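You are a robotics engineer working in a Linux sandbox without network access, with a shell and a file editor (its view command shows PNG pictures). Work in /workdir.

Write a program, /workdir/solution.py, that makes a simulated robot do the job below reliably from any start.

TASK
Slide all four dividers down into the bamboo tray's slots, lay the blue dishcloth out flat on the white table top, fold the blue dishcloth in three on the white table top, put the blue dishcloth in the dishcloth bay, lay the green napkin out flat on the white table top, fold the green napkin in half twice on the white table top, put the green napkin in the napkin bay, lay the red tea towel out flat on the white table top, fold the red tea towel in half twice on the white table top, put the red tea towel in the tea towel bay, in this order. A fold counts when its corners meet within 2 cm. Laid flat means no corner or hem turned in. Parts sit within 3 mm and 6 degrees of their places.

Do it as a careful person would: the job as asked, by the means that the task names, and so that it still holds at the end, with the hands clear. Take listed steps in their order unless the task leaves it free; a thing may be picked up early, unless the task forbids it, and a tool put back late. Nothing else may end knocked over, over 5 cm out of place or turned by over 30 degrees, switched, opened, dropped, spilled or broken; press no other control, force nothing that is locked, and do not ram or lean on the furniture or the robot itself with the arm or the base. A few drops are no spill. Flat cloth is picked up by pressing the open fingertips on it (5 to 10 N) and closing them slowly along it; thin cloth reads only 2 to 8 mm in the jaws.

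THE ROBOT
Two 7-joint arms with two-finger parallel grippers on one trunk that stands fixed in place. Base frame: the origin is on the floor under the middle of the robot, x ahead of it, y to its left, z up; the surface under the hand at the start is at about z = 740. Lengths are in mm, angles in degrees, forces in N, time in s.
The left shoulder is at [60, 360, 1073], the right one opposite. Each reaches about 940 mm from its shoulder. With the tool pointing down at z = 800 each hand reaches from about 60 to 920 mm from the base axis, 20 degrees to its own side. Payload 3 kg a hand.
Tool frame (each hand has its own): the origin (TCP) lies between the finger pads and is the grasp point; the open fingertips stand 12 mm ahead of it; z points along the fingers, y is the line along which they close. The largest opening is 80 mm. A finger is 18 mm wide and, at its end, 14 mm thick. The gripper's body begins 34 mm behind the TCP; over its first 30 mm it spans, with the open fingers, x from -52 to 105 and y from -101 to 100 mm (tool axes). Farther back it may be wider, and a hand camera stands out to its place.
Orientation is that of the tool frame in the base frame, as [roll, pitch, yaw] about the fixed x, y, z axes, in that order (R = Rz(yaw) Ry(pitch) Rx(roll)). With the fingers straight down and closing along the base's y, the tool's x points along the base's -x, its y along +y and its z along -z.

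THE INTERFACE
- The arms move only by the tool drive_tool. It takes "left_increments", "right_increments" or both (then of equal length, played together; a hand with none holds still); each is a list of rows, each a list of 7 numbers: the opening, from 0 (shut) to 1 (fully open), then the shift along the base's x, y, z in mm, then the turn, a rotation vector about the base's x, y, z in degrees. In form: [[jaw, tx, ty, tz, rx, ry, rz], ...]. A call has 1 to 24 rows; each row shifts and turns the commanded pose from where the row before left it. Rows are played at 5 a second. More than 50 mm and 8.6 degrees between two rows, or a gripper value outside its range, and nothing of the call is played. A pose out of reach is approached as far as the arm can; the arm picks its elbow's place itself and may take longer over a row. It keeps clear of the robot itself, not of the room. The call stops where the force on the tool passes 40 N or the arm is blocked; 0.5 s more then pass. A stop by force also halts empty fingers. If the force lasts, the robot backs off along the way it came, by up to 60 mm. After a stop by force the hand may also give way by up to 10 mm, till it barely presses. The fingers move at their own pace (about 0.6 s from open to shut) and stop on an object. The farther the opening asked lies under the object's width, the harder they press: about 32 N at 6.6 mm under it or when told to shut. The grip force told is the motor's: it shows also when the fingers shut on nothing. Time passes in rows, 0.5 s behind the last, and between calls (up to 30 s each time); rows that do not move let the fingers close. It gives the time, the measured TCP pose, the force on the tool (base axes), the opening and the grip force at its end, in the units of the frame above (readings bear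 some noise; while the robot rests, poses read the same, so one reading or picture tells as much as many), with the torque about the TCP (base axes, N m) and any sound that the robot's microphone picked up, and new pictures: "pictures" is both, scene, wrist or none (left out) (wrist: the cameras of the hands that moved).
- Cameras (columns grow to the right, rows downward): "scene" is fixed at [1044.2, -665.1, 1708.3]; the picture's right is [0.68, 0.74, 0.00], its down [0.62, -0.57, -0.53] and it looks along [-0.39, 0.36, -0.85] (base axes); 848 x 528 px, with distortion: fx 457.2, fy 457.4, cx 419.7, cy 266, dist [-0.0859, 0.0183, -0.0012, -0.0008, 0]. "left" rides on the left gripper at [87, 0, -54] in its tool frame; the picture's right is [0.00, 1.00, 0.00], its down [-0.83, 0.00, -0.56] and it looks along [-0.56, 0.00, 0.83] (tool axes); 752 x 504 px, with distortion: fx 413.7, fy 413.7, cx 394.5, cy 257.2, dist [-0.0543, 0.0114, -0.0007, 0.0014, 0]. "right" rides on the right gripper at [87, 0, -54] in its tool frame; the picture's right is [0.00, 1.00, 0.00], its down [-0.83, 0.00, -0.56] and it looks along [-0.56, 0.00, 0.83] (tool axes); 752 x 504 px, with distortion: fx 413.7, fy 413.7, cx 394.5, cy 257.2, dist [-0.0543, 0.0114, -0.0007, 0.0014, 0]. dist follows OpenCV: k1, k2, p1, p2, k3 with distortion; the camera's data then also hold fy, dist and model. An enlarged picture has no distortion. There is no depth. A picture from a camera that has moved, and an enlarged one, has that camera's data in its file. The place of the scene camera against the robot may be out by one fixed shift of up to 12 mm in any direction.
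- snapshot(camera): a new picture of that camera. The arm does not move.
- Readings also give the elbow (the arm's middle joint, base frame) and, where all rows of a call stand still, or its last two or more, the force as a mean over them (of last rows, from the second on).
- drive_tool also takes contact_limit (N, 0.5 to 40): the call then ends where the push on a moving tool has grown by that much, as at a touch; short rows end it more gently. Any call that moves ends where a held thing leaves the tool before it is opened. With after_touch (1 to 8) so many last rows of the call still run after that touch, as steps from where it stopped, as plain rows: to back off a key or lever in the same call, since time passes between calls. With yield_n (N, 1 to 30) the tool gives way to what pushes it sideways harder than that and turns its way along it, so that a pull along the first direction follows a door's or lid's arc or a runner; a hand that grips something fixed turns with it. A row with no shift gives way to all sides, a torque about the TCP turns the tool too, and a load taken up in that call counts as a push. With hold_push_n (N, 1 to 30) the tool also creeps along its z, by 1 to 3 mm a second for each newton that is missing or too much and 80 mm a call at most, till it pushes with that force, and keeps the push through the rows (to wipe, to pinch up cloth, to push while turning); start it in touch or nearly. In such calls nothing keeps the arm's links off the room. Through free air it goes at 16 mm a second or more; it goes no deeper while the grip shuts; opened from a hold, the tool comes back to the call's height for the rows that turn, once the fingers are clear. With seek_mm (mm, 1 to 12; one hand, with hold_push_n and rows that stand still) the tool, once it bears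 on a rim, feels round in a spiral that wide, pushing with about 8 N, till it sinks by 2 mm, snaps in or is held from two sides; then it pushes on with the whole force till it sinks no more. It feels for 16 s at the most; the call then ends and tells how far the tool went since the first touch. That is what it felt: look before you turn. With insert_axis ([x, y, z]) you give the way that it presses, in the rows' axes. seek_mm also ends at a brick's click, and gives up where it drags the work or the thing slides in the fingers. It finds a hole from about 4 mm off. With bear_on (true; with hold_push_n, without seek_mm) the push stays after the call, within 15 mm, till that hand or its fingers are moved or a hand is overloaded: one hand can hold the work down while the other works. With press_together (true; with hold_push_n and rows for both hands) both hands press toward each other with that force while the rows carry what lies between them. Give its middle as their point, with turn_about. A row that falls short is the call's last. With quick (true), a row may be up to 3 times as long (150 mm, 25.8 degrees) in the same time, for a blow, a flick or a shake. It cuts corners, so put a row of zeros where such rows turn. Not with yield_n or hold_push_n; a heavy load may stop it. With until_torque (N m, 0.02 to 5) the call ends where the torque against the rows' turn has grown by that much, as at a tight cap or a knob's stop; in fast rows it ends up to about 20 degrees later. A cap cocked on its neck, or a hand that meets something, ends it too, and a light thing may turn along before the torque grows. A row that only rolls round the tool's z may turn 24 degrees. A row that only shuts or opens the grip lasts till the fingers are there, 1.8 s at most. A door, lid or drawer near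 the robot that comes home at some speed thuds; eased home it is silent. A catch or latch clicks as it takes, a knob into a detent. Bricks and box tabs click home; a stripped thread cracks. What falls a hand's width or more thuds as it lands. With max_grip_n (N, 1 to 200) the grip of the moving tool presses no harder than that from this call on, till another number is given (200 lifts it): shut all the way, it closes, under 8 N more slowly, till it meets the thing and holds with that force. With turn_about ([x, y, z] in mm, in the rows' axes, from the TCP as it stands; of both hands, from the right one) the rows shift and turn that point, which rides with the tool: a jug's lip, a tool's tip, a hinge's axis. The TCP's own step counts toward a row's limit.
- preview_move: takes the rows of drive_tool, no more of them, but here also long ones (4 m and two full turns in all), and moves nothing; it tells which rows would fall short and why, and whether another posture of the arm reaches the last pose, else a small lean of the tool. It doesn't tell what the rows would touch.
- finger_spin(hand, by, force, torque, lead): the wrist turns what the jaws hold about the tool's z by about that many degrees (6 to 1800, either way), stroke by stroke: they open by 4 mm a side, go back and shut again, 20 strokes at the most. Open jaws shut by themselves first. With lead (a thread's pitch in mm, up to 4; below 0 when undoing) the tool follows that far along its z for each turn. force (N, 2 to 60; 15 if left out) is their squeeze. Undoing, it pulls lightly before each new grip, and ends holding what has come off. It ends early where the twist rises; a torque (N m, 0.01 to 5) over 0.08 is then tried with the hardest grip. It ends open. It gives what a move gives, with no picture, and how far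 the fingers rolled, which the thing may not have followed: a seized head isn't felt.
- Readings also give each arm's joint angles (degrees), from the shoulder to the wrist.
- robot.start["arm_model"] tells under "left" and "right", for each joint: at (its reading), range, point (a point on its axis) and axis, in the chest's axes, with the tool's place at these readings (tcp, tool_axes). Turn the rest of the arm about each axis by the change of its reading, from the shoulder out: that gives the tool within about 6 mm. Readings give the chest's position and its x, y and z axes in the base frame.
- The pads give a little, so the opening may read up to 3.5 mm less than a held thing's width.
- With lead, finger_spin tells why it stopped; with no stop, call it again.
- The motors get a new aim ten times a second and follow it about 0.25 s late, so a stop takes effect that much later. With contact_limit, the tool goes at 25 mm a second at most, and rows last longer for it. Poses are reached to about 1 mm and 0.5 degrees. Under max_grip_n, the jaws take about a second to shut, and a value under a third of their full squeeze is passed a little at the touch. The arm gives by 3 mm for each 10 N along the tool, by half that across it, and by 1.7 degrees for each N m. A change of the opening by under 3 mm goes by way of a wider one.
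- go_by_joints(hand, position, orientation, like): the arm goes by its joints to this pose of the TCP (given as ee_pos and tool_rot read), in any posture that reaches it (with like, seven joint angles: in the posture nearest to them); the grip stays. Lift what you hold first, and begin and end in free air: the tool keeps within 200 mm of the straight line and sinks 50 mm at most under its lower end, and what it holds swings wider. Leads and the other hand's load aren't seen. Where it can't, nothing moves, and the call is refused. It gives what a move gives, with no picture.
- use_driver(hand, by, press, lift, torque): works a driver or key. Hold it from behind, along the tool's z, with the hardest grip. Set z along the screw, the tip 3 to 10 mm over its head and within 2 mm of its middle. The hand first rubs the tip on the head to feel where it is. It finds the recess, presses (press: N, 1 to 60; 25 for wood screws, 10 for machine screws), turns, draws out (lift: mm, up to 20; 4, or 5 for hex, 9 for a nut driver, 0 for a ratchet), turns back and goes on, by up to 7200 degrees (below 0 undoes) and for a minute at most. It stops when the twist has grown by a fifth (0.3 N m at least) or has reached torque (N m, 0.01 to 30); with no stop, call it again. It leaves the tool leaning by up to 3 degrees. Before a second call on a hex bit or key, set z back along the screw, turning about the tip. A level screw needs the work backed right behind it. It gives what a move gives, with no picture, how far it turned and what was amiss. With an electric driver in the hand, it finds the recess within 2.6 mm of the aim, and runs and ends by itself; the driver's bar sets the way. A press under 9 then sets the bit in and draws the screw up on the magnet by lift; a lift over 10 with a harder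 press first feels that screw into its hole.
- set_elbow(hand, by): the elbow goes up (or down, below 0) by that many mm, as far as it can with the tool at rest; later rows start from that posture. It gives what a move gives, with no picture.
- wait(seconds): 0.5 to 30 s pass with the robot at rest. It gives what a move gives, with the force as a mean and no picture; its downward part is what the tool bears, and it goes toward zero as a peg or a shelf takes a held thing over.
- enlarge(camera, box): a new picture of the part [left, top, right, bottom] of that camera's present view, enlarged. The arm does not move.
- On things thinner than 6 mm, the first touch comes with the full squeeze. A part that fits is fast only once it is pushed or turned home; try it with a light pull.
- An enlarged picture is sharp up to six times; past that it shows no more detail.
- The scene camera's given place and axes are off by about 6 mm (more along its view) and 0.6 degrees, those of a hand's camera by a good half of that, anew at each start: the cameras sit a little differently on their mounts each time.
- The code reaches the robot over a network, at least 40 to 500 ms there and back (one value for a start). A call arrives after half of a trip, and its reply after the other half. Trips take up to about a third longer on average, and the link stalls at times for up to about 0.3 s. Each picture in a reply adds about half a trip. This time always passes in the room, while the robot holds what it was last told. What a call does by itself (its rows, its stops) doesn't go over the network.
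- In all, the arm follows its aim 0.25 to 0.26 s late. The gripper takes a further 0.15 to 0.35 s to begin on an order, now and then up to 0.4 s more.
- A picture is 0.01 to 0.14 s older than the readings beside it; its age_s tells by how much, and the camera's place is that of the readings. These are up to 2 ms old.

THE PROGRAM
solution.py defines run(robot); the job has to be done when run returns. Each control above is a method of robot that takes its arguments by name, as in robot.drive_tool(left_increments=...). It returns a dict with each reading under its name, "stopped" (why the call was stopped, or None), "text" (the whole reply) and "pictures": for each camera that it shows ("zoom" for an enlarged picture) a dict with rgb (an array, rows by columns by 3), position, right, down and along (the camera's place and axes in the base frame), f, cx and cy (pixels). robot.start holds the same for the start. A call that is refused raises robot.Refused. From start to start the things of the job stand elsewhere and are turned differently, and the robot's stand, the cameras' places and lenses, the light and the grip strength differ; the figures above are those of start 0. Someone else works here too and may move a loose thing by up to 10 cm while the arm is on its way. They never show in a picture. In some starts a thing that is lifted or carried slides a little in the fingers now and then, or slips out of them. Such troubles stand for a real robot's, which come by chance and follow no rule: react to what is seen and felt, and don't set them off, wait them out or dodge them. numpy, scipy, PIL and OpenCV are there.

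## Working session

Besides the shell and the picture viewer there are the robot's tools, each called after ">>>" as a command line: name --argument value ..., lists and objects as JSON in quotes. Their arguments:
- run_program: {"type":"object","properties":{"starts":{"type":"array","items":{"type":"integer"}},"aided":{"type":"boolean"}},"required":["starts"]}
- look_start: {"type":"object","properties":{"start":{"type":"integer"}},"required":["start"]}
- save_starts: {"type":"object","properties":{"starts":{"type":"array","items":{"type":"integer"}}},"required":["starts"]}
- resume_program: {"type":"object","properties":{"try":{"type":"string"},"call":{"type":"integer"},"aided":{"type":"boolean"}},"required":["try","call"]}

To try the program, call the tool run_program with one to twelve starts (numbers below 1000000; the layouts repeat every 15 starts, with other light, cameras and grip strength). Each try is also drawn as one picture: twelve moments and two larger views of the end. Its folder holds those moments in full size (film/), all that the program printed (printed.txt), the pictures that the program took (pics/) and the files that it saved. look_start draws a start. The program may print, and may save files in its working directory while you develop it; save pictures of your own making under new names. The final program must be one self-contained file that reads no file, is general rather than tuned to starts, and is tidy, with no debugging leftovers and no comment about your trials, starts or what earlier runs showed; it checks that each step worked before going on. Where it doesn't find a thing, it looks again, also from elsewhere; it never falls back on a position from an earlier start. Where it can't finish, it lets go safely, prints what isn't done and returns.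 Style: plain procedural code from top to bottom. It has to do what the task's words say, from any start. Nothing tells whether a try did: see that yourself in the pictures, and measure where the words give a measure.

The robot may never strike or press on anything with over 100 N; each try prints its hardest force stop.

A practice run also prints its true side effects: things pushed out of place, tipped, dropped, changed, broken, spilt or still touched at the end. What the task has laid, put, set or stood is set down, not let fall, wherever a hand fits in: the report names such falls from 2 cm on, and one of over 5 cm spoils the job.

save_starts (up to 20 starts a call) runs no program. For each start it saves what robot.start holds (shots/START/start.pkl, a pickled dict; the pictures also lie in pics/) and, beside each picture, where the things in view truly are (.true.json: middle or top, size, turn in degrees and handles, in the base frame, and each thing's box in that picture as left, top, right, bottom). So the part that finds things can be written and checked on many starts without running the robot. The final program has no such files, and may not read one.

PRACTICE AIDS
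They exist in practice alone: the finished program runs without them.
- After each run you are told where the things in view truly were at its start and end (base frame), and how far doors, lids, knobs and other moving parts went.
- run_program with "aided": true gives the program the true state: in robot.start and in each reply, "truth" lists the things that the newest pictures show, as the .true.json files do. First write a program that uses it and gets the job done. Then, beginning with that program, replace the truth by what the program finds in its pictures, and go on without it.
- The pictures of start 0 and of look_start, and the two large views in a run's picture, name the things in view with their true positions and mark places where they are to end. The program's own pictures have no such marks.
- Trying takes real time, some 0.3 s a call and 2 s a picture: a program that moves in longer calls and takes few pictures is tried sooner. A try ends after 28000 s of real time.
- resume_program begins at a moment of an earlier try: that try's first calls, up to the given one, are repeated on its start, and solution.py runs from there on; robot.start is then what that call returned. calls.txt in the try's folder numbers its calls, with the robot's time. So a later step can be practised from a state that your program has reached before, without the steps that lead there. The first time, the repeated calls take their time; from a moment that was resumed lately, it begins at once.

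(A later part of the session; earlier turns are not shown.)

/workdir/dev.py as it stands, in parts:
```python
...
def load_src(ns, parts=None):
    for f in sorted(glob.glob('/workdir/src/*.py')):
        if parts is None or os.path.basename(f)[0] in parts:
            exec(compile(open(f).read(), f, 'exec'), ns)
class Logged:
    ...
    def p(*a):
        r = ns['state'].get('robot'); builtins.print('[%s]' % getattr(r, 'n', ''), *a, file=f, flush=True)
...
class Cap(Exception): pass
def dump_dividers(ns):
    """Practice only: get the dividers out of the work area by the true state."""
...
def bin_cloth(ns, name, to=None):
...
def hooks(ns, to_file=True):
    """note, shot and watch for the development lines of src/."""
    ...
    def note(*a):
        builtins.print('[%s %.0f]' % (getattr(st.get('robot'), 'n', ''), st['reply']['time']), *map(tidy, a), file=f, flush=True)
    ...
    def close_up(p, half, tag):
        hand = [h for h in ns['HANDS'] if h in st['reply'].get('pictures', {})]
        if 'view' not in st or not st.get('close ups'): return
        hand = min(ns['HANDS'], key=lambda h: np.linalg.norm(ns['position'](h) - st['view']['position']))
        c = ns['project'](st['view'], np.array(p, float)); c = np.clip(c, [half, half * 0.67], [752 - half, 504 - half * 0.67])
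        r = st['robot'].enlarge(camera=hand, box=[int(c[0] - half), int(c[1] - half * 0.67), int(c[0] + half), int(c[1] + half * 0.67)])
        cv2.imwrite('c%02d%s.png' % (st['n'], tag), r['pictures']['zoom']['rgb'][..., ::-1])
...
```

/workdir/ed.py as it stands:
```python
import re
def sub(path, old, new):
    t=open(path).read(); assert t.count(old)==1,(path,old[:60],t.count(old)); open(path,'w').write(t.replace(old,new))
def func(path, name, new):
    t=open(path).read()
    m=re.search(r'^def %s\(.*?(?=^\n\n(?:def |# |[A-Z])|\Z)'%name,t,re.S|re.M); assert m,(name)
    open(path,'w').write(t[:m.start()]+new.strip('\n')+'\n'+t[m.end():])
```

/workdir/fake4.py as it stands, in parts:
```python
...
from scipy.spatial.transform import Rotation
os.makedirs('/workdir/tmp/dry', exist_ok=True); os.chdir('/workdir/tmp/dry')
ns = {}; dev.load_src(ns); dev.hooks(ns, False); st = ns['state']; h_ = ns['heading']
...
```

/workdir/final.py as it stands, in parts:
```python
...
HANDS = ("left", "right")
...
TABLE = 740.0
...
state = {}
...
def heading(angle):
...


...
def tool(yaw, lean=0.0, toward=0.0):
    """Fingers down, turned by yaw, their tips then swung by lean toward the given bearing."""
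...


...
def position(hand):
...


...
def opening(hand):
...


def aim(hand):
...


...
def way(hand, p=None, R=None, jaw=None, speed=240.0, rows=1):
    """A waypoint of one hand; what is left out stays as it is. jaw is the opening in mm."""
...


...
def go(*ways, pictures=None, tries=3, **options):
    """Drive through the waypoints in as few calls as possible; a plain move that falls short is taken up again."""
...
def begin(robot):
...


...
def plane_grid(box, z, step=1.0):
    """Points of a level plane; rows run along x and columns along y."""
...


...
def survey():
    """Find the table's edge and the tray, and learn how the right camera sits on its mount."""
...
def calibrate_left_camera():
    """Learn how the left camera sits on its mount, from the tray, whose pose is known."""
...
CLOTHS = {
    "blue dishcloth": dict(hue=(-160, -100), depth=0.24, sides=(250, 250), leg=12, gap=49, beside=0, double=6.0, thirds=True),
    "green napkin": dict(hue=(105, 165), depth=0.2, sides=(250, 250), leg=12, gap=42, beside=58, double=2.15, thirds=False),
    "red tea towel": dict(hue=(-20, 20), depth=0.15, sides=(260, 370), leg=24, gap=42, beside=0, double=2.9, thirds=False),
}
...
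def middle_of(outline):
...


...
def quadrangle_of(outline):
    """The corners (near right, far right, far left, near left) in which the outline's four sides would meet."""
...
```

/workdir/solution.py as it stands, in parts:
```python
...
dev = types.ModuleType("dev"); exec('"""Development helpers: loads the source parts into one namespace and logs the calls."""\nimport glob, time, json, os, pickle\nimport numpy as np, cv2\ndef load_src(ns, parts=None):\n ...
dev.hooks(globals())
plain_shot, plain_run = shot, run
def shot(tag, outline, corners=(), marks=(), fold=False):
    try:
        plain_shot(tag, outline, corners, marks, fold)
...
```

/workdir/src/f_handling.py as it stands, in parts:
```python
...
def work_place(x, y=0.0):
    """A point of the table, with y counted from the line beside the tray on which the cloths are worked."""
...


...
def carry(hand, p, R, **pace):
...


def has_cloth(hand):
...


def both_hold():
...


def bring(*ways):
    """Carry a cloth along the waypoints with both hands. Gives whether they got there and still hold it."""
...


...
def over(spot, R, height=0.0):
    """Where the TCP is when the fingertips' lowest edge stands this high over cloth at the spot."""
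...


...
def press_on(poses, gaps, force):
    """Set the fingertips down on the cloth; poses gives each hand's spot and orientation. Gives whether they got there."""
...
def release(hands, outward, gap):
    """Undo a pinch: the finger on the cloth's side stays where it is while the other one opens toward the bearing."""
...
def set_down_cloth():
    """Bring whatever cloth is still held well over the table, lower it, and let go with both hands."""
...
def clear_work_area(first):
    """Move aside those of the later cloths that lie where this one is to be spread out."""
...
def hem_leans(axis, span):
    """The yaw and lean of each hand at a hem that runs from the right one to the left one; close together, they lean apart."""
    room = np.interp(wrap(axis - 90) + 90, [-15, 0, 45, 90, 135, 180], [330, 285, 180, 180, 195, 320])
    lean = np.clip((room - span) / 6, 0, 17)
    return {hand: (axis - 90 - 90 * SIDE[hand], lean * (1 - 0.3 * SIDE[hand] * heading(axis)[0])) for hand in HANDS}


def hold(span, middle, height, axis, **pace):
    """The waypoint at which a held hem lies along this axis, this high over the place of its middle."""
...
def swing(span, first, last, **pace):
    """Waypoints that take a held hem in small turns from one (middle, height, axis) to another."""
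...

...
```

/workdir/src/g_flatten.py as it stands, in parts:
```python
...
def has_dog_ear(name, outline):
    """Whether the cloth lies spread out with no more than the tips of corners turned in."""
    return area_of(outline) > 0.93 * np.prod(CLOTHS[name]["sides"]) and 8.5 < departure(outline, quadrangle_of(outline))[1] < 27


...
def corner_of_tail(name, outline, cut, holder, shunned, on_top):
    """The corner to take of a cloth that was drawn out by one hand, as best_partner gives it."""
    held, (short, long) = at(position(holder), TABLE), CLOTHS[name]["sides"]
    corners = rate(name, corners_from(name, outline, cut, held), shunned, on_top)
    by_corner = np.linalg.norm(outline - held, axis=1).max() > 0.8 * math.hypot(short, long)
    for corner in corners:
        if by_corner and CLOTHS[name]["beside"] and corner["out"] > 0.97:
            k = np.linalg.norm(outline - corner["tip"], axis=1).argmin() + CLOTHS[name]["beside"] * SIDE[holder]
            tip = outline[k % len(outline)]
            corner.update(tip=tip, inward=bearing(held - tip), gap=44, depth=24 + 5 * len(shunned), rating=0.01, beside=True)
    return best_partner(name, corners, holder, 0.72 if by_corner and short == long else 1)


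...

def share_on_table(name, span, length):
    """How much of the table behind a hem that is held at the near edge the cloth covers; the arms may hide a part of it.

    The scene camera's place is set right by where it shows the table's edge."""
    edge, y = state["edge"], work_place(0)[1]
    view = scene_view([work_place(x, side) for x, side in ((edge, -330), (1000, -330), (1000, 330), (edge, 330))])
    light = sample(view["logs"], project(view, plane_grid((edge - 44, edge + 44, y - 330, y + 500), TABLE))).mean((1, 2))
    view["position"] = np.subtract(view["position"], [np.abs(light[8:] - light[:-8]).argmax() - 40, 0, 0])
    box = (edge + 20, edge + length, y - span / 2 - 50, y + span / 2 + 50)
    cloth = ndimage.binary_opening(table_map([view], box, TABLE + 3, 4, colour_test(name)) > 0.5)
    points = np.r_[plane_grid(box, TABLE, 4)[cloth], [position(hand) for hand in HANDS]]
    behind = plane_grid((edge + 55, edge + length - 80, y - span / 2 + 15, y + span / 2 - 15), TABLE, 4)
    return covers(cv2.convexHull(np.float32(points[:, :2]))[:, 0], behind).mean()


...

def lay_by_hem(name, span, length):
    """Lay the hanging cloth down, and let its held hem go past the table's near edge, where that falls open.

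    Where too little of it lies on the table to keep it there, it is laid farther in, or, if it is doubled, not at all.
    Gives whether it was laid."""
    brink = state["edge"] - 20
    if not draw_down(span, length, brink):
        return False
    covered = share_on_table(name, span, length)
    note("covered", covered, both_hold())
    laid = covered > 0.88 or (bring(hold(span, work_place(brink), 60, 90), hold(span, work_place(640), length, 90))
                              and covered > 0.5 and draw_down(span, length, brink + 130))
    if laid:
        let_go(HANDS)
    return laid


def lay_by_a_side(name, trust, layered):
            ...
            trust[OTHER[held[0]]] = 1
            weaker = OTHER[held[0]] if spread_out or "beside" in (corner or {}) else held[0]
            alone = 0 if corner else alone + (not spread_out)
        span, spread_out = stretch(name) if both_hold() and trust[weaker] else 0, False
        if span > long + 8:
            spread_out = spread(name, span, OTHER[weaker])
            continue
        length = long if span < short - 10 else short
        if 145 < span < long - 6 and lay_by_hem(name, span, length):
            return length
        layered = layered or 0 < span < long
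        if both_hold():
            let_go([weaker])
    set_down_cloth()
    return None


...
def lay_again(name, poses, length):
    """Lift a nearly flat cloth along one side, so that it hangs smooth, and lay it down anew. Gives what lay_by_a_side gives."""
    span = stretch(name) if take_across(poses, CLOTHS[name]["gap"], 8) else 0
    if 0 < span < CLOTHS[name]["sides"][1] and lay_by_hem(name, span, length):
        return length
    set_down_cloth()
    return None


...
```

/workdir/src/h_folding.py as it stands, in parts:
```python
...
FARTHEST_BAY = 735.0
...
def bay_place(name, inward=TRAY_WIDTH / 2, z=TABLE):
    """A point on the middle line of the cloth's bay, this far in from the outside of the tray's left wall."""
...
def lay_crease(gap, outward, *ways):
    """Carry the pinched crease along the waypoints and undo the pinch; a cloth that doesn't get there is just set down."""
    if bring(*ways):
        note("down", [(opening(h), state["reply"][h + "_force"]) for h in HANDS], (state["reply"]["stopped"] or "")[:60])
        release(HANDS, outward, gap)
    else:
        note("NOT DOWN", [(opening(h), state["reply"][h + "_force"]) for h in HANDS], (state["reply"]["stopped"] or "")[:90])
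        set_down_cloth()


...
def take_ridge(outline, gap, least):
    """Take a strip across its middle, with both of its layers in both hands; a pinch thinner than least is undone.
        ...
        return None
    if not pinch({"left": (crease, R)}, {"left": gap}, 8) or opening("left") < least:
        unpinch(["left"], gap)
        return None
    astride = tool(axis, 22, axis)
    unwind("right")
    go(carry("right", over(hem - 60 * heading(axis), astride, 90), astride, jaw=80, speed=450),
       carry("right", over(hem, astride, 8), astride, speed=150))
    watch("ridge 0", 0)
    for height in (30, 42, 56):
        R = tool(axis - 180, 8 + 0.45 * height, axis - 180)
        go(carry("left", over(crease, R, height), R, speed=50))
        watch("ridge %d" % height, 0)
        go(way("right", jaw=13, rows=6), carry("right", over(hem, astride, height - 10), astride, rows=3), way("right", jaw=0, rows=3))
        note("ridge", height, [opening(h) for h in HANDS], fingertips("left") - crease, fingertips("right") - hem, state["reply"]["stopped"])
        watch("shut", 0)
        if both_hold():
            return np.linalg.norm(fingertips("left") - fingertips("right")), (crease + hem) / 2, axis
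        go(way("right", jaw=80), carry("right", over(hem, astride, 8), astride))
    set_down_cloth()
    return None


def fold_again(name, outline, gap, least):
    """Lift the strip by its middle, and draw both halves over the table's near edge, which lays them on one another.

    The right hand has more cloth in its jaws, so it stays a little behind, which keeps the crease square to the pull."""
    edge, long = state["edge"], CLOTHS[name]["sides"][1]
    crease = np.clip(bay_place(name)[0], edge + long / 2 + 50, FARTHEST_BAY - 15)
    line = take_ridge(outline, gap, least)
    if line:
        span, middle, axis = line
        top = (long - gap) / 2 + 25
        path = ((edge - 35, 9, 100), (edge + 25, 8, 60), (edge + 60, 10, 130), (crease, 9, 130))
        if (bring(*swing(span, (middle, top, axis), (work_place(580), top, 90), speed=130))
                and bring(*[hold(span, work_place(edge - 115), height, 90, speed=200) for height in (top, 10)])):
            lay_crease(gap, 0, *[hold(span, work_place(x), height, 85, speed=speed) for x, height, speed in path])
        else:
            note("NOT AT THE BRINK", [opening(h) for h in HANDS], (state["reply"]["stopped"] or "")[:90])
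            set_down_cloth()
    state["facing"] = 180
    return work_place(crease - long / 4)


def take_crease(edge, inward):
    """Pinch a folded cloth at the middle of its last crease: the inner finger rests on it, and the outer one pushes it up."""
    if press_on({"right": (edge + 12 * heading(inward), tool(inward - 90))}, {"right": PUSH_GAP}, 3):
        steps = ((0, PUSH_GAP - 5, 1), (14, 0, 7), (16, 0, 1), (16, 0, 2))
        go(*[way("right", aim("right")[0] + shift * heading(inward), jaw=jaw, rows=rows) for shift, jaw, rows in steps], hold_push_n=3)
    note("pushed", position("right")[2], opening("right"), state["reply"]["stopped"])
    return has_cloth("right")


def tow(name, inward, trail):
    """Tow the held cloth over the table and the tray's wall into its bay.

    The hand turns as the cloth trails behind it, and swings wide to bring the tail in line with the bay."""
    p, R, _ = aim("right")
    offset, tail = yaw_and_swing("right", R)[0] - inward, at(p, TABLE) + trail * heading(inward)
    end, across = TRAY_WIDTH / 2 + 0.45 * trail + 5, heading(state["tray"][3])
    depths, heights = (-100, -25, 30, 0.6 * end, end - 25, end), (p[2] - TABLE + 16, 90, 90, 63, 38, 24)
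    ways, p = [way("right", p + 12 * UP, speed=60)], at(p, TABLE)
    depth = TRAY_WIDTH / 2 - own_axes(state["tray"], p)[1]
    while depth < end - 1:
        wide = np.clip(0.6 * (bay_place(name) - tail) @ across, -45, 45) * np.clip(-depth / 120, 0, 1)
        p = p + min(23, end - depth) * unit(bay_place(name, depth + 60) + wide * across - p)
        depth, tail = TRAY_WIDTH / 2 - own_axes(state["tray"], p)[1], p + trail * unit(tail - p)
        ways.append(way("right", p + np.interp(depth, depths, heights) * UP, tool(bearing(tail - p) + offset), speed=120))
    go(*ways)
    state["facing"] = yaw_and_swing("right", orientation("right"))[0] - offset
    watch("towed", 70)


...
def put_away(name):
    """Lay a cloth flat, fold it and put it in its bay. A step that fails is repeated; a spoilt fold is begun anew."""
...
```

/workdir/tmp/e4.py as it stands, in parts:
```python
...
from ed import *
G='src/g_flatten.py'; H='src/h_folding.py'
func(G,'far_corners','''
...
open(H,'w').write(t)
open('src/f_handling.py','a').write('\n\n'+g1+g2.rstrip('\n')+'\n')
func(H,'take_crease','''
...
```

```bash
cd /workdir && cat > tmp/e1.py <<'E'
import sys; sys.path.insert(0,'/workdir')
from ed import sub, func
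G='src/g_flatten.py'; H='src/h_folding.py'; F='src/f_handling.py'
sub(G,'''"""Whether the cloth lies spread out with no more than the tips of corners turned in."""''','''"""Whether the cloth lies spread out with no more than corners turned in."""''')
sub(G,'quadrangle_of(outline))[1] < 27','quadrangle_of(outline))[1] < 50')
sub(G,'.max() > 0.8 * math.hypot(short, long)','.max() > 0.765 * math.hypot(short, long)')
sub(G,'def share_on_table(name, span, length):','def share_on_table(name, span, length, even):')
sub(G,'''    The scene camera's place is set right by where it shows the table's edge."""''','''    even tells that the cloth hung evenly, so that one side tells for the other. The scene camera's place is set right
    by where it shows the table's edge."""''')
sub(G,'''    points = np.r_[plane_grid(box, TABLE, 4)[cloth], [position(hand) for hand in HANDS]]''','''    points = np.r_[plane_grid(box, TABLE, 4)[cloth | cloth[:, ::-1] & even], [position(hand) for hand in HANDS]]''')
sub(G,'def lay_by_hem(name, span, length):','def lay_by_hem(name, span, length, even):')
sub(G,'share_on_table(name, span, length)\n','share_on_table(name, span, length, even)\n')
sub(G,'laid = covered > 0.88','laid = covered > 0.86')
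sub(G,'if 145 < span < long - 6 and lay_by_hem(name, span, length):','if 145 < span < long - 6 and lay_by_hem(name, span, length, False):')
sub(G,'["sides"][1] and lay_by_hem(name, span, length):','["sides"][1] and lay_by_hem(name, span, length, True):')
sub(F,'[330, 285, 180, 180, 195, 320]','[330, 285, 180, 190, 195, 320]')
sub(H,'''    watch("ridge 0", 0)
    for height in (30, 42, 56):
        R = tool(axis - 180, 8 + 0.45 * height, axis - 180)
        go(carry("left", over(crease, R, height), R, speed=50))
        watch("ridge %d" % height, 0)
        go(way("right", jaw=13, rows=6), carry("right", over(hem, astride, height - 10), astride, rows=3), way("right", jaw=0, rows=3))
''','''    for height, low, narrow, high in (state["ridge"], (56, 8, 8, 26)):
        R = tool(axis - 180, min(8 + 0.45 * height, 30), axis - 180)
        go(carry("left", over(crease, R, height), R, speed=50))
        go(carry("right", over(hem, astride, low), astride))
        watch("ridge", 0)
        go(carry("right", over(hem, astride, narrow), astride, jaw=13, rows=6), carry("right", over(hem, astride, high), astride, rows=3), way("right", jaw=0, rows=3))
''')
func(H,'fold_again','''
def cross_edge(span, length, axis):
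    """Draw the cloth that hangs past the table's near edge up over it, easing off where it catches. Gives whether that worked."""
    for _ in range(4):
        if not go(hold(span, work_place(state["edge"] + length), 12, axis, speed=100), contact_limit=4)["stopped"]:
            return both_hold()
        note("CAUGHT", position("right"), [state["reply"][h + "_force"] for h in HANDS], state["reply"]["stopped"][:90])
        bring(hold(span, work_place(max(position("right")[0] - 35, state["edge"] - 30)), 24, axis, speed=80))
    return False


def fold_again(name, outline, gap, least):
    """Lift the strip by its middle, and draw both halves over the table's near edge, which lays them on one another.

    The right hand has more cloth in its jaws, so it stays a little behind, which keeps the crease square to the pull."""
    edge, long = state["edge"], CLOTHS[name]["sides"][1]
    crease = np.clip(bay_place(name)[0], edge + long / 2 + 50, FARTHEST_BAY - 15)
    line = take_ridge(outline, gap, least)
    if line:
        span, middle, axis = line
        top = (long - gap) / 2 + 25
        path = ((edge - 115, top, 90, 200), (edge - 115, 10, 90, 200), (edge - 25, 9, state["skew"], 100))
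        if (bring(*swing(span, (middle, top, axis), (work_place(580), top, 90), speed=130))
                and bring(*[hold(span, work_place(x), height, turned, speed=speed) for x, height, turned, speed in path])
                and cross_edge(span, top - 20, state["skew"])):
            lay_crease(gap, 0, hold(span, work_place(crease), 9, state["skew"], speed=130))
        else:
            note("NOT AT THE BRINK", [opening(h) for h in HANDS], (state["reply"]["stopped"] or "")[:90])
            set_down_cloth()
    state["facing"] = 180
    return work_place(crease - long / 4)
''')
func(H,'take_crease','''
def take_crease(edge, inward):
    """Pinch a folded cloth at the middle of its last crease: the inner finger rests on it, and the outer one pushes it up."""
    gap = state["push gap"]
    if press_on({"right": (edge + (gap / 2 - 8) * heading(inward), tool(inward - 90, state["tilt"], inward))}, {"right": gap}, 3):
        steps = ((0, gap - 5, 1), (gap / 2 - 6, 0, 7), (gap / 2 - 4, 0, 1), (gap / 2 - 4, 0, 2))
        note("resting", position("right")[2], state["reply"]["right_tool_rot"])
        go(*[way("right", aim("right")[0] + shift * heading(inward), jaw=jaw, rows=rows) for shift, jaw, rows in steps], hold_push_n=3)
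    note("pushed", position("right")[2], opening("right"), state["reply"]["stopped"])
    watch("pushed", 0)
    return has_cloth("right")
''')
sub(H,'''    depths, heights = (-100, -25, 30, 0.6 * end, end - 25, end), (p[2] - TABLE + 16, 90, 90, 63, 38, 24)
''','''    depths, heights = (-100, -25, 30, 0.6 * end, end - 25, end), (p[2] - TABLE + 16, 90, 90, 63, 38, 24)
    if state["low"]:
        depths, heights = (-90, -25, 25, 85, end - 25, end), (p[2] - TABLE + 16, state["low"], state["low"], 36, 30, 24)
''')
sub(H,'''    watch("towed", 70)''','''    note("towed", opening("right"))\n    watch("towed", 70)''')
sub(H,'''        release(HANDS, outward, gap)
''','''        watch("down %d" % outward, 0)\n        release(HANDS, outward, gap)
''')
E
python3 tmp/e1.py
cat > exp15.py <<'E'
import sys, time, os, traceback
sys.path.insert(0, '/workdir')
import dev
dev.load_src(globals()); dev.hooks(globals())
plain_shot = shot
def shot(tag, outline, corners=(), marks=(), fold=False):
    plain_shot(tag, outline, corners, marks, fold)
    if fold and outline is not None:
        if not tag.startswith('crumpled'):
            close_up(middle_of(outline), min(0.62 * np.ptp(outline, axis=0).max() + 40, 370), 't')
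        if not tag.endswith(('crumpled', 'bay')):
            state['robot'].cap = max(state['robot'].cap, min(state['robot'].now + 70, 900))
def watch(tag, half):
    for hand in (HANDS if tag == 'down 135' else () if tag.startswith('down') else ['right']):
        pic = state['robot'].enlarge(camera=hand, box=[130, 150, 660, 504])['pictures']['zoom']['rgb']
        cv2.imwrite('w%02d_%s_%s.png' % (state.get('n', 0) + 1, tag.split()[0], hand[0]), pic[..., ::-1])
RIDGES = [(50, 8, 8, 38), (50, 22, 22, 34), (70, 28, 28, 48), (62, 8, 40, 44)]
plain_again, plain_bay, plain_stage = fold_again, put_in_bay, stage_of
def fold_again(*a):
    i = state['k'] + state['cycle']
    state['ridge'] = RIDGES[i % 4]; state['skew'] = 88
    note('VARIANT ridge', state['ridge'])
    return plain_again(*a)
def put_in_bay(*a):
    i = state['k'] + state['cycle']
    state['tilt'], state['push gap'] = ((3, 40), (3, 32), (0, 32), (3, 40))[(state['k'] // 2 + state['cycle']) % 4]
    state['low'] = (88, 74, 0)[i % 3] if state['green'] else (88, 76)[i % 2]
    note('VARIANT tow', state['tilt'], state['push gap'], state['low'])
    return plain_bay(*a)
def stage_of(name, outline, room):
    return plain_stage(name, outline, 25)
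plain_lay = lay_out_flat
def lay_out_flat(name, near, layered):
    state['cycle'] += 1
    if state['robot'].now > 680: raise dev.Cap()
    return plain_lay(name, bay_place(name) if state.pop('refold', 0) else near, state['cycle'] > 1)
def run(robot):
    global clear_work_area
    robot = dev.Logged(robot); begin(robot)
    k = state['k'] = int(os.getcwd().split('start')[-1])
    blue, green, red = CLOTHS
    state['close ups'] = True; state['cycle'] = 0; state['green'] = k % 12 not in (4, 9)
    name = green if state['green'] else red
    robot.cap = 790
    try:
        survey(); state['home'] = state['tray'].copy()
        dev.dump_dividers(globals())
        calibrate_left_camera()
        dev.bin_cloth(globals(), blue)
        if name == red: dev.bin_cloth(globals(), green)
        clear_work_area(name); clear_work_area = lambda name: None
        note('CLOTH', name)
        while True:
            note('RESULT', name, put_away(name)); state['refold'] = True
    except dev.Cap:
        note('CAPPED')
    except Exception:
        note(traceback.format_exc())
E
sed -i 's/^st\[.by end.\].*/st.update({"ridge": (70, 28, 28, 48), "skew": 88, "tilt": 3, "push gap": 32, "low": 74})/' fake4.py
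python3 fake4.py 1 -505 | cut -c1-170 | tail -22; python3 fake4.py 2 -555 | tail -3 | cut -c1-170
python3 - <<'E'
import sys; sys.path.insert(0,'/workdir')
import dev,numpy as np
ns={}; dev.load_src(ns)
R=ns['tool'](180-90,3,180); 
for s in (1,-1): print(s, (R@np.array([0,s*20,12])).round(1))
E
```

```text
[ 0] drawn 850 0 {'left': array([91.,  2.,  0.]), 'right': array([91., -2.,  0.])} None
[ 0] shot 5 again 0.90 area 56246 at [602.5   0. ] [225. 250. 225. 250.] [0.6 0.8]
[ 0] pinch {'left': [42, 761.0, 3.2], 'right': [42, 761.0, 3.2]}
[ 0] across [3.2, 3.2] [ 0. -0.  0.] [0. 0. 0.] [[0, 0, 7.0], [0, 0, 7.0]]
[ 0] stretched 227 230 [3.2, 3.2] taut
[ 0] covered 1 True
[ 0] shot 6 draw 0.80 area 49996 at [555.   0.] [200. 250. 200. 250.] [0.6 0.8]
[ 0] drawn 850 0 {'left': array([91.,  2.,  0.]), 'right': array([91., -2.,  0.])} None
[ 0] shot 7 crumpled > flat area 62496 at [617.   0.] [250. 250. 250. 250.] [0.6 0.8]
[ 0] pinch {'left': [42, 761.0, 3.2], 'right': [42, 761.0, 3.2]}
[ 0] across [3.2, 3.2] [-0.  0.  0.] [ 0. -0.  0.] [[0, 0, 7.0], [0, 0, 7.0]]
[ 0] down [[3.2, [0, 0, 7.0]], [3.2, [0, 0, 7.0]]] 
[ 0] shot 8 flat > folded once area 31245 at [665.  20.] [125. 250. 125. 250.] [0.6 0.8]
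[ 0] pinch {'left': [50, 762.2, 3.2]}
[ 0] ridge 70 [3.2, 3.2] [-0.  0. 70.] [-0.  0. 48.] None
[ 0] down [[3.2, [0, 0, 7.0]], [3.2, [0, 0, 7.0]]] 
[ 0] shot 9 folded once > folded area 15621 at [607.5   0. ] [125. 125. 125. 125.] [0.6 0.8]
[ 0] resting 761.0 [177.0, 0.0, -90.0]
[ 0] pushed 761.0 3.2 None
[ 0] towed 3.2
[ 0] shot 10 folded > in its bay area 15621 at [ 725. -505.] [125. 125. 125. 125.] [0.6 0.8]
in its bay [683.6, -505.0, 1046.4] [ 752. -505.  740.    0.    0.    0.]
[ 0] towed 3.2
[ 0] shot 10 folded > in its bay area 24046 at [ 735. -555.] [130. 185. 130. 185.] [0.6 0.8]
in its bay [693.6, -555.0, 1046.4] [ 585. -555.  740.    0.    0.    0.]
1 [-20.6   0.  -10.9]
-1 [ 19.3  -0.  -13. ]
```

```bash
cd /workdir && ls && cat src/h_folding.py
```

```text
__pycache__
build.py
build_dev.py
crop.py
dev.py
ed.py
exp.py
exp10.py
exp11.py
exp12.py
exp13.py
exp14.py
exp15.py
exp2.py
exp3.py
exp4.py
exp5.py
exp6.py
exp7.py
exp8.py
exp9.py
fake.py
fake2.py
fake3.py
fake4.py
final.py
head.py
last.sh
lib0.py
mont.py
old
old_f_handling.txt
pics
pics.py
res1.py
res2.py
res3.py
res4.py
res5.py
res6.py
res7.py
res8.py
rounds.py
rs.py
runs
shots
show.sh
solution.py
src
start0
t1.py
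t2.py
t3.py
t4.py
t5.py
t6.py
ti.sh
tmp


# ---------------------------------------------------------------- folding a cloth and putting it in its bay

FARTHEST_BAY = 735.0
PUSH_GAP = 40.0


def bay_place(name, inward=TRAY_WIDTH / 2, z=TABLE):
    """A point on the middle line of the cloth's bay, this far in from the outside of the tray's left wall."""
    return placed(state["tray"], [BAYS[name][0] * state["way round"], TRAY_WIDTH / 2 - inward, z - TABLE])


def first_fold_grip(name, outline):
    """The poses for pinching a flat cloth to fold it along its long sides; None where it lies badly for that."""
    corners, (short, long) = quadrangle_of(outline), CLOTHS[name]["sides"]
    if CLOTHS[name]["thirds"]:
        return grip_across(corners, 2 / 3) if abs(axis_from(*corners[[0, 3]]) - 90) < 25 else None
    turned = [np.roll(corners, k, 0) for k in (0, 1, -1)]
    grips = [grip_across(c, 1 / 2 + 5 / short) for c in turned if side_lengths(c)[3] > long - 30]
    return next((grip for grip in grips if grip), None)


def fold_in_three(name, outline, gap):
    """Carry the line two thirds of the way in over to the near hem, so that the cloth lies in three layers."""
    line = take_across(first_fold_grip(name, outline), gap, 8)
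    if line:
        span, middle, axis = line
        third = CLOTHS[name]["sides"][0] / 3
        radius = third - gap / 2
        arc = ((15 - third, 18), (-0.4 * radius, 0.7 * radius), (0.3 * radius, 0.75 * radius), (0.75 * radius, 0.5 * radius), (radius - 3, 13))
        lay_crease(gap, axis + 90, *[hold(span, middle + (third + s) * heading(axis + 90), height, axis, speed=80) for s, height in arc])
    state["facing"] = 90
    return middle_of(outline)


def lay_crease(gap, outward, *ways):
    """Carry the pinched crease along the waypoints and undo the pinch; a cloth that doesn't get there is just set down."""
    if bring(*ways):
        note("down", [(opening(h), state["reply"][h + "_force"]) for h in HANDS], (state["reply"]["stopped"] or "")[:60])
        watch("down %d" % outward, 0)
        release(HANDS, outward, gap)
    else:
        note("NOT DOWN", [(opening(h), state["reply"][h + "_force"]) for h in HANDS], (state["reply"]["stopped"] or "")[:90])
        set_down_cloth()


def fold_once(name, outline, gap):
    """Lift the cloth by its middle line till both halves hang, and draw them down on the table, crease first.

    The strip is laid aslant, so that both hands fit at its middle."""
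    short, long = CLOTHS[name]["sides"]
    place, back = work_place(600 + long / 6, 10), heading(-45)
    line = take_across(first_fold_grip(name, outline), gap, 8)
    if line:
        span, middle, axis = line
        free, crease = (short - gap) / 2, place - (short / 4 - gap / 2) * back
        start = crease + (free + 45) * back
        bring(*swing(span, (middle, free + 25, axis), (start, free + 25, 45), speed=130), hold(span, start, free + 15, 45, rows=4))
        path = ((free + 20, free - 10), (free / 2 + 32, free / 2 + 5), (40, 25), (0, 8))
        lay_crease(gap, 135, *[hold(span, crease + s * back, height, 45, speed=120) for s, height in path])
    return place


def take_ridge(outline, gap, least):
    """Take a strip across its middle, with both of its layers in both hands; a pinch thinner than least is undone.

    The left hand pinches the crease and raises a ridge from there; the right one shuts on that ridge at the open side.
    Gives the span, the middle and the axis of the line between the hands, or None."""
    corners = seen_along(quadrangle_of(outline), 45)
    right, left = at(corners[:2].mean(0), TABLE), at(corners[2:].mean(0), TABLE)
    axis = axis_from(right, left)
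    left = at(outline[np.linalg.norm(outline - left, axis=1).argmin()], TABLE)
    crease, hem = left - 5 * heading(axis), left - 104 * heading(axis)
    R = leaning("left", crease, axis - 180, 8)
    if R is None:
        return None
    if not pinch({"left": (crease, R)}, {"left": gap}, 8) or opening("left") < least:
        unpinch(["left"], gap)
        return None
    astride = tool(axis, 22, axis)
    unwind("right")
    go(carry("right", over(hem - 60 * heading(axis), astride, 90), astride, jaw=80, speed=450),
       carry("right", over(hem, astride, 8), astride, speed=150))
    for height, low, narrow, high in (state["ridge"], (56, 8, 8, 26)):
        R = tool(axis - 180, min(8 + 0.45 * height, 30), axis - 180)
        go(carry("left", over(crease, R, height), R, speed=50))
        go(carry("right", over(hem, astride, low), astride))
        watch("ridge", 0)
        go(carry("right", over(hem, astride, narrow), astride, jaw=13, rows=6), carry("right", over(hem, astride, high), astride, rows=3), way("right", jaw=0, rows=3))
        note("ridge", height, [opening(h) for h in HANDS], fingertips("left") - crease, fingertips("right") - hem, state["reply"]["stopped"])
        watch("shut", 0)
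        if both_hold():
            return np.linalg.norm(fingertips("left") - fingertips("right")), (crease + hem) / 2, axis
        go(way("right", jaw=80), carry("right", over(hem, astride, 8), astride))
    set_down_cloth()
    return None


def cross_edge(span, length, axis):
    """Draw the cloth that hangs past the table's near edge up over it, easing off where it catches. Gives whether that worked."""
    for _ in range(4):
        if not go(hold(span, work_place(state["edge"] + length), 12, axis, speed=100), contact_limit=4)["stopped"]:
            return both_hold()
        note("CAUGHT", position("right"), [state["reply"][h + "_force"] for h in HANDS], state["reply"]["stopped"][:90])
        bring(hold(span, work_place(max(position("right")[0] - 35, state["edge"] - 30)), 24, axis, speed=80))
    return False


def fold_again(name, outline, gap, least):
    """Lift the strip by its middle, and draw both halves over the table's near edge, which lays them on one another.

    The right hand has more cloth in its jaws, so it stays a little behind, which keeps the crease square to the pull."""
    edge, long = state["edge"], CLOTHS[name]["sides"][1]
    crease = np.clip(bay_place(name)[0], edge + long / 2 + 50, FARTHEST_BAY - 15)
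    line = take_ridge(outline, gap, least)
    if line:
        span, middle, axis = line
        top = (long - gap) / 2 + 25
        path = ((edge - 115, top, 90, 200), (edge - 115, 10, 90, 200), (edge - 25, 9, state["skew"], 100))
        if (bring(*swing(span, (middle, top, axis), (work_place(580), top, 90), speed=130))
                and bring(*[hold(span, work_place(x), height, turned, speed=speed) for x, height, turned, speed in path])
                and cross_edge(span, top - 20, state["skew"])):
            lay_crease(gap, 0, hold(span, work_place(crease), 9, state["skew"], speed=130))
        else:
            note("NOT AT THE BRINK", [opening(h) for h in HANDS], (state["reply"]["stopped"] or "")[:90])
            set_down_cloth()
    state["facing"] = 180
    return work_place(crease - long / 4)


def take_crease(edge, inward):
    """Pinch a folded cloth at the middle of its last crease: the inner finger rests on it, and the outer one pushes it up."""
    gap = state["push gap"]
    if press_on({"right": (edge + (gap / 2 - 8) * heading(inward), tool(inward - 90, state["tilt"], inward))}, {"right": gap}, 3):
        steps = ((0, gap - 5, 1), (gap / 2 - 6, 0, 7), (gap / 2 - 4, 0, 1), (gap / 2 - 4, 0, 2))
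        note("resting", position("right")[2], state["reply"]["right_tool_rot"])
        go(*[way("right", aim("right")[0] + shift * heading(inward), jaw=jaw, rows=rows) for shift, jaw, rows in steps], hold_push_n=3)
    note("pushed", position("right")[2], opening("right"), state["reply"]["stopped"])
    watch("pushed", 0)
    return has_cloth("right")


def tow(name, inward, trail):
    """Tow the held cloth over the table and the tray's wall into its bay.

    The hand turns as the cloth trails behind it, and swings wide to bring the tail in line with the bay."""
    p, R, _ = aim("right")
    offset, tail = yaw_and_swing("right", R)[0] - inward, at(p, TABLE) + trail * heading(inward)
    end, across = TRAY_WIDTH / 2 + 0.45 * trail + 5, heading(state["tray"][3])
    depths, heights = (-100, -25, 30, 0.6 * end, end - 25, end), (p[2] - TABLE + 16, 90, 90, 63, 38, 24)
    if state["low"]:
        depths, heights = (-90, -25, 25, 85, end - 25, end), (p[2] - TABLE + 16, state["low"], state["low"], 36, 30, 24)
    ways, p = [way("right", p + 12 * UP, speed=60)], at(p, TABLE)
    depth = TRAY_WIDTH / 2 - own_axes(state["tray"], p)[1]
    while depth < end - 1:
        wide = np.clip(0.6 * (bay_place(name) - tail) @ across, -45, 45) * np.clip(-depth / 120, 0, 1)
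        p = p + min(23, end - depth) * unit(bay_place(name, depth + 60) + wide * across - p)
        depth, tail = TRAY_WIDTH / 2 - own_axes(state["tray"], p)[1], p + trail * unit(tail - p)
        ways.append(way("right", p + np.interp(depth, depths, heights) * UP, tool(bearing(tail - p) + offset), speed=120))
    go(*ways)
    state["facing"] = yaw_and_swing("right", orientation("right"))[0] - offset
    note("towed", opening("right"))
    watch("towed", 70)


def put_in_bay(name, near):
    """Bring the bay within reach, and tow the folded cloth into it."""
    if locate_tray() is not None and bay_place(name)[0] > FARTHEST_BAY + 10:
        slide_tray(state["tray"] - [bay_place(name)[0] - FARTHEST_BAY, 0, 0, 0, 0, 0])
        locate_tray()
    outline, _ = find_cloth(name, near, 380)
    if outline is None:
        return
    corners = seen_along(quadrangle_of(outline), state["facing"])
    edge, tail = at(corners[[0, 3]].mean(0), TABLE), at(corners[[1, 2]].mean(0), TABLE)
    inward, length = bearing(tail - edge) % 360, np.linalg.norm(tail - edge)
    if CLOTHS[name]["thirds"]:
        if pinch({"right": (edge + 20 * heading(inward), tool(inward))}, {"right": 80}, 9):
            tow(name, inward, length - 20)
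        let_go(["right"], 50)
    else:
        if take_crease(edge, inward):
            tow(name, inward, length - 30)
        release(["right"], state["facing"] - 180, PUSH_GAP)


def fits_size(outline, size, room):
    """Whether an outline is a rectangle of this width and length, neither of which it passes by more than its room."""
    corners, room = quadrangle_of(outline), np.resize(room, 4)
    misfits = [np.roll(side_lengths(corners), k) - np.resize(size, 4) for k in (0, 1)]
    return any(m.min() > -1.4 * room.max() and (m < room).all() for m in misfits) and max(departure(outline, corners)) < room.max()


def stage_of(name, outline, room):
    """How far a cloth has come, as far as its outline tells; room is how far the layers of a fold may stand out."""
    short, long = CLOTHS[name]["sides"]
    folded = (short / 3, long) if CLOTHS[name]["thirds"] else (short / 2, long / 2)
    if inside_tray(outline).any():
        in_bay = (np.abs((outline - bay_place(name)) @ axes_of(state["tray"]))[:, :2] < [BAYS[name][1] / 2 + 8, 156]).all()
        return "in its bay" if in_bay and fits_size(outline, folded, room + 5) else "crumpled"
    if fits_size(outline, folded, room):
        return "folded"
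    if fits_size(outline, (short / 2, long), (room / 2 + 1, room + 5)):
        return "folded once"
    return "flat" if is_flat(name, outline) else "crumpled"


def put_away(name):
    """Lay a cloth flat, fold it and put it in its bay. A step that fails is repeated; a spoilt fold is begun anew."""
    stages = ["crumpled", "flat"] + ["folded once"] * (not CLOTHS[name]["thirds"]) + ["folded", "in its bay"]
    stage, near, repeats, setbacks = "crumpled", work_place(700, 250), 0, 0
    while stage != "in its bay":
        if stage == "crumpled":
            outline = lay_out_flat(name, near, setbacks > 0)
        else:
            if stage == "folded":
                put_in_bay(name, near)
                near = bay_place(name)
            elif stage == "folded once":
                near = fold_again(name, outline, 50 + 4 * repeats, CLOTHS[name]["double"] * (repeats < 2))
            elif CLOTHS[name]["thirds"]:
                near = fold_in_three(name, outline, CLOTHS[name]["gap"] + 5 * repeats)
            else:
                near = fold_once(name, outline, CLOTHS[name]["gap"] + 5 * repeats)
            outline, _ = find_cloth(name, near, 400)
        if outline is None:
            break
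        shown, near = stage_of(name, outline, min(14 + setbacks, 20)), middle_of(outline)
        shot("%s > %s" % (stage, shown), outline, marks=quadrangle_of(outline), fold=True)
        if shown == stages[stages.index(stage) + 1]:
            stage, repeats = shown, 0
        elif shown == stage and repeats < 2:
            repeats += 1
        else:
            stage, repeats, setbacks = "crumpled", 0, setbacks + 1
    return stage
```

```bash
cd /workdir && tail -150 exp15.py; ls runs | tail -15
```

```text
import sys, time, os, traceback
sys.path.insert(0, '/workdir')
import dev
dev.load_src(globals()); dev.hooks(globals())
plain_shot = shot
def shot(tag, outline, corners=(), marks=(), fold=False):
    plain_shot(tag, outline, corners, marks, fold)
    if fold and outline is not None:
        if not tag.startswith('crumpled'):
            close_up(middle_of(outline), min(0.62 * np.ptp(outline, axis=0).max() + 40, 370), 't')
        if not tag.endswith(('crumpled', 'bay')):
            state['robot'].cap = max(state['robot'].cap, min(state['robot'].now + 70, 900))
def watch(tag, half):
    for hand in (HANDS if tag == 'down 135' else () if tag.startswith('down') else ['right']):
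        pic = state['robot'].enlarge(camera=hand, box=[130, 150, 660, 504])['pictures']['zoom']['rgb']
        cv2.imwrite('w%02d_%s_%s.png' % (state.get('n', 0) + 1, tag.split()[0], hand[0]), pic[..., ::-1])
RIDGES = [(50, 8, 8, 38), (50, 22, 22, 34), (70, 28, 28, 48), (62, 8, 40, 44)]
plain_again, plain_bay, plain_stage = fold_again, put_in_bay, stage_of
def fold_again(*a):
    i = state['k'] + state['cycle']
    state['ridge'] = RIDGES[i % 4]; state['skew'] = 88
    note('VARIANT ridge', state['ridge'])
    return plain_again(*a)
def put_in_bay(*a):
    i = state['k'] + state['cycle']
    state['tilt'], state['push gap'] = ((3, 40), (3, 32), (0, 32), (3, 40))[(state['k'] // 2 + state['cycle']) % 4]
    state['low'] = (88, 74, 0)[i % 3] if state['green'] else (88, 76)[i % 2]
    note('VARIANT tow', state['tilt'], state['push gap'], state['low'])
    return plain_bay(*a)
def stage_of(name, outline, room):
    return plain_stage(name, outline, 25)
plain_lay = lay_out_flat
def lay_out_flat(name, near, layered):
    state['cycle'] += 1
    if state['robot'].now > 680: raise dev.Cap()
    return plain_lay(name, bay_place(name) if state.pop('refold', 0) else near, state['cycle'] > 1)
def run(robot):
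    global clear_work_area
    robot = dev.Logged(robot); begin(robot)
    k = state['k'] = int(os.getcwd().split('start')[-1])
    blue, green, red = CLOTHS
    state['close ups'] = True; state['cycle'] = 0; state['green'] = k % 12 not in (4, 9)
    name = green if state['green'] else red
    robot.cap = 790
    try:
        survey(); state['home'] = state['tray'].copy()
        dev.dump_dividers(globals())
        calibrate_left_camera()
        dev.bin_cloth(globals(), blue)
        if name == red: dev.bin_cloth(globals(), green)
        clear_work_area(name); clear_work_area = lambda name: None
        note('CLOTH', name)
        while True:
            note('RESULT', name, put_away(name)); state['refold'] = True
    except dev.Cap:
        note('CAPPED')
    except Exception:
        note(traceback.format_exc())
040_start201
040_start202
040_start203
041_start204
041_start205
041_start206
041_start207
041_start208
041_start209
041_start210
041_start211
041_start212
041_start213
041_start214
041_start215
```

```bash
cd /workdir && cmp solution.py old/solution_041.py && cp exp15.py solution.py
```

```text
(no output)
```

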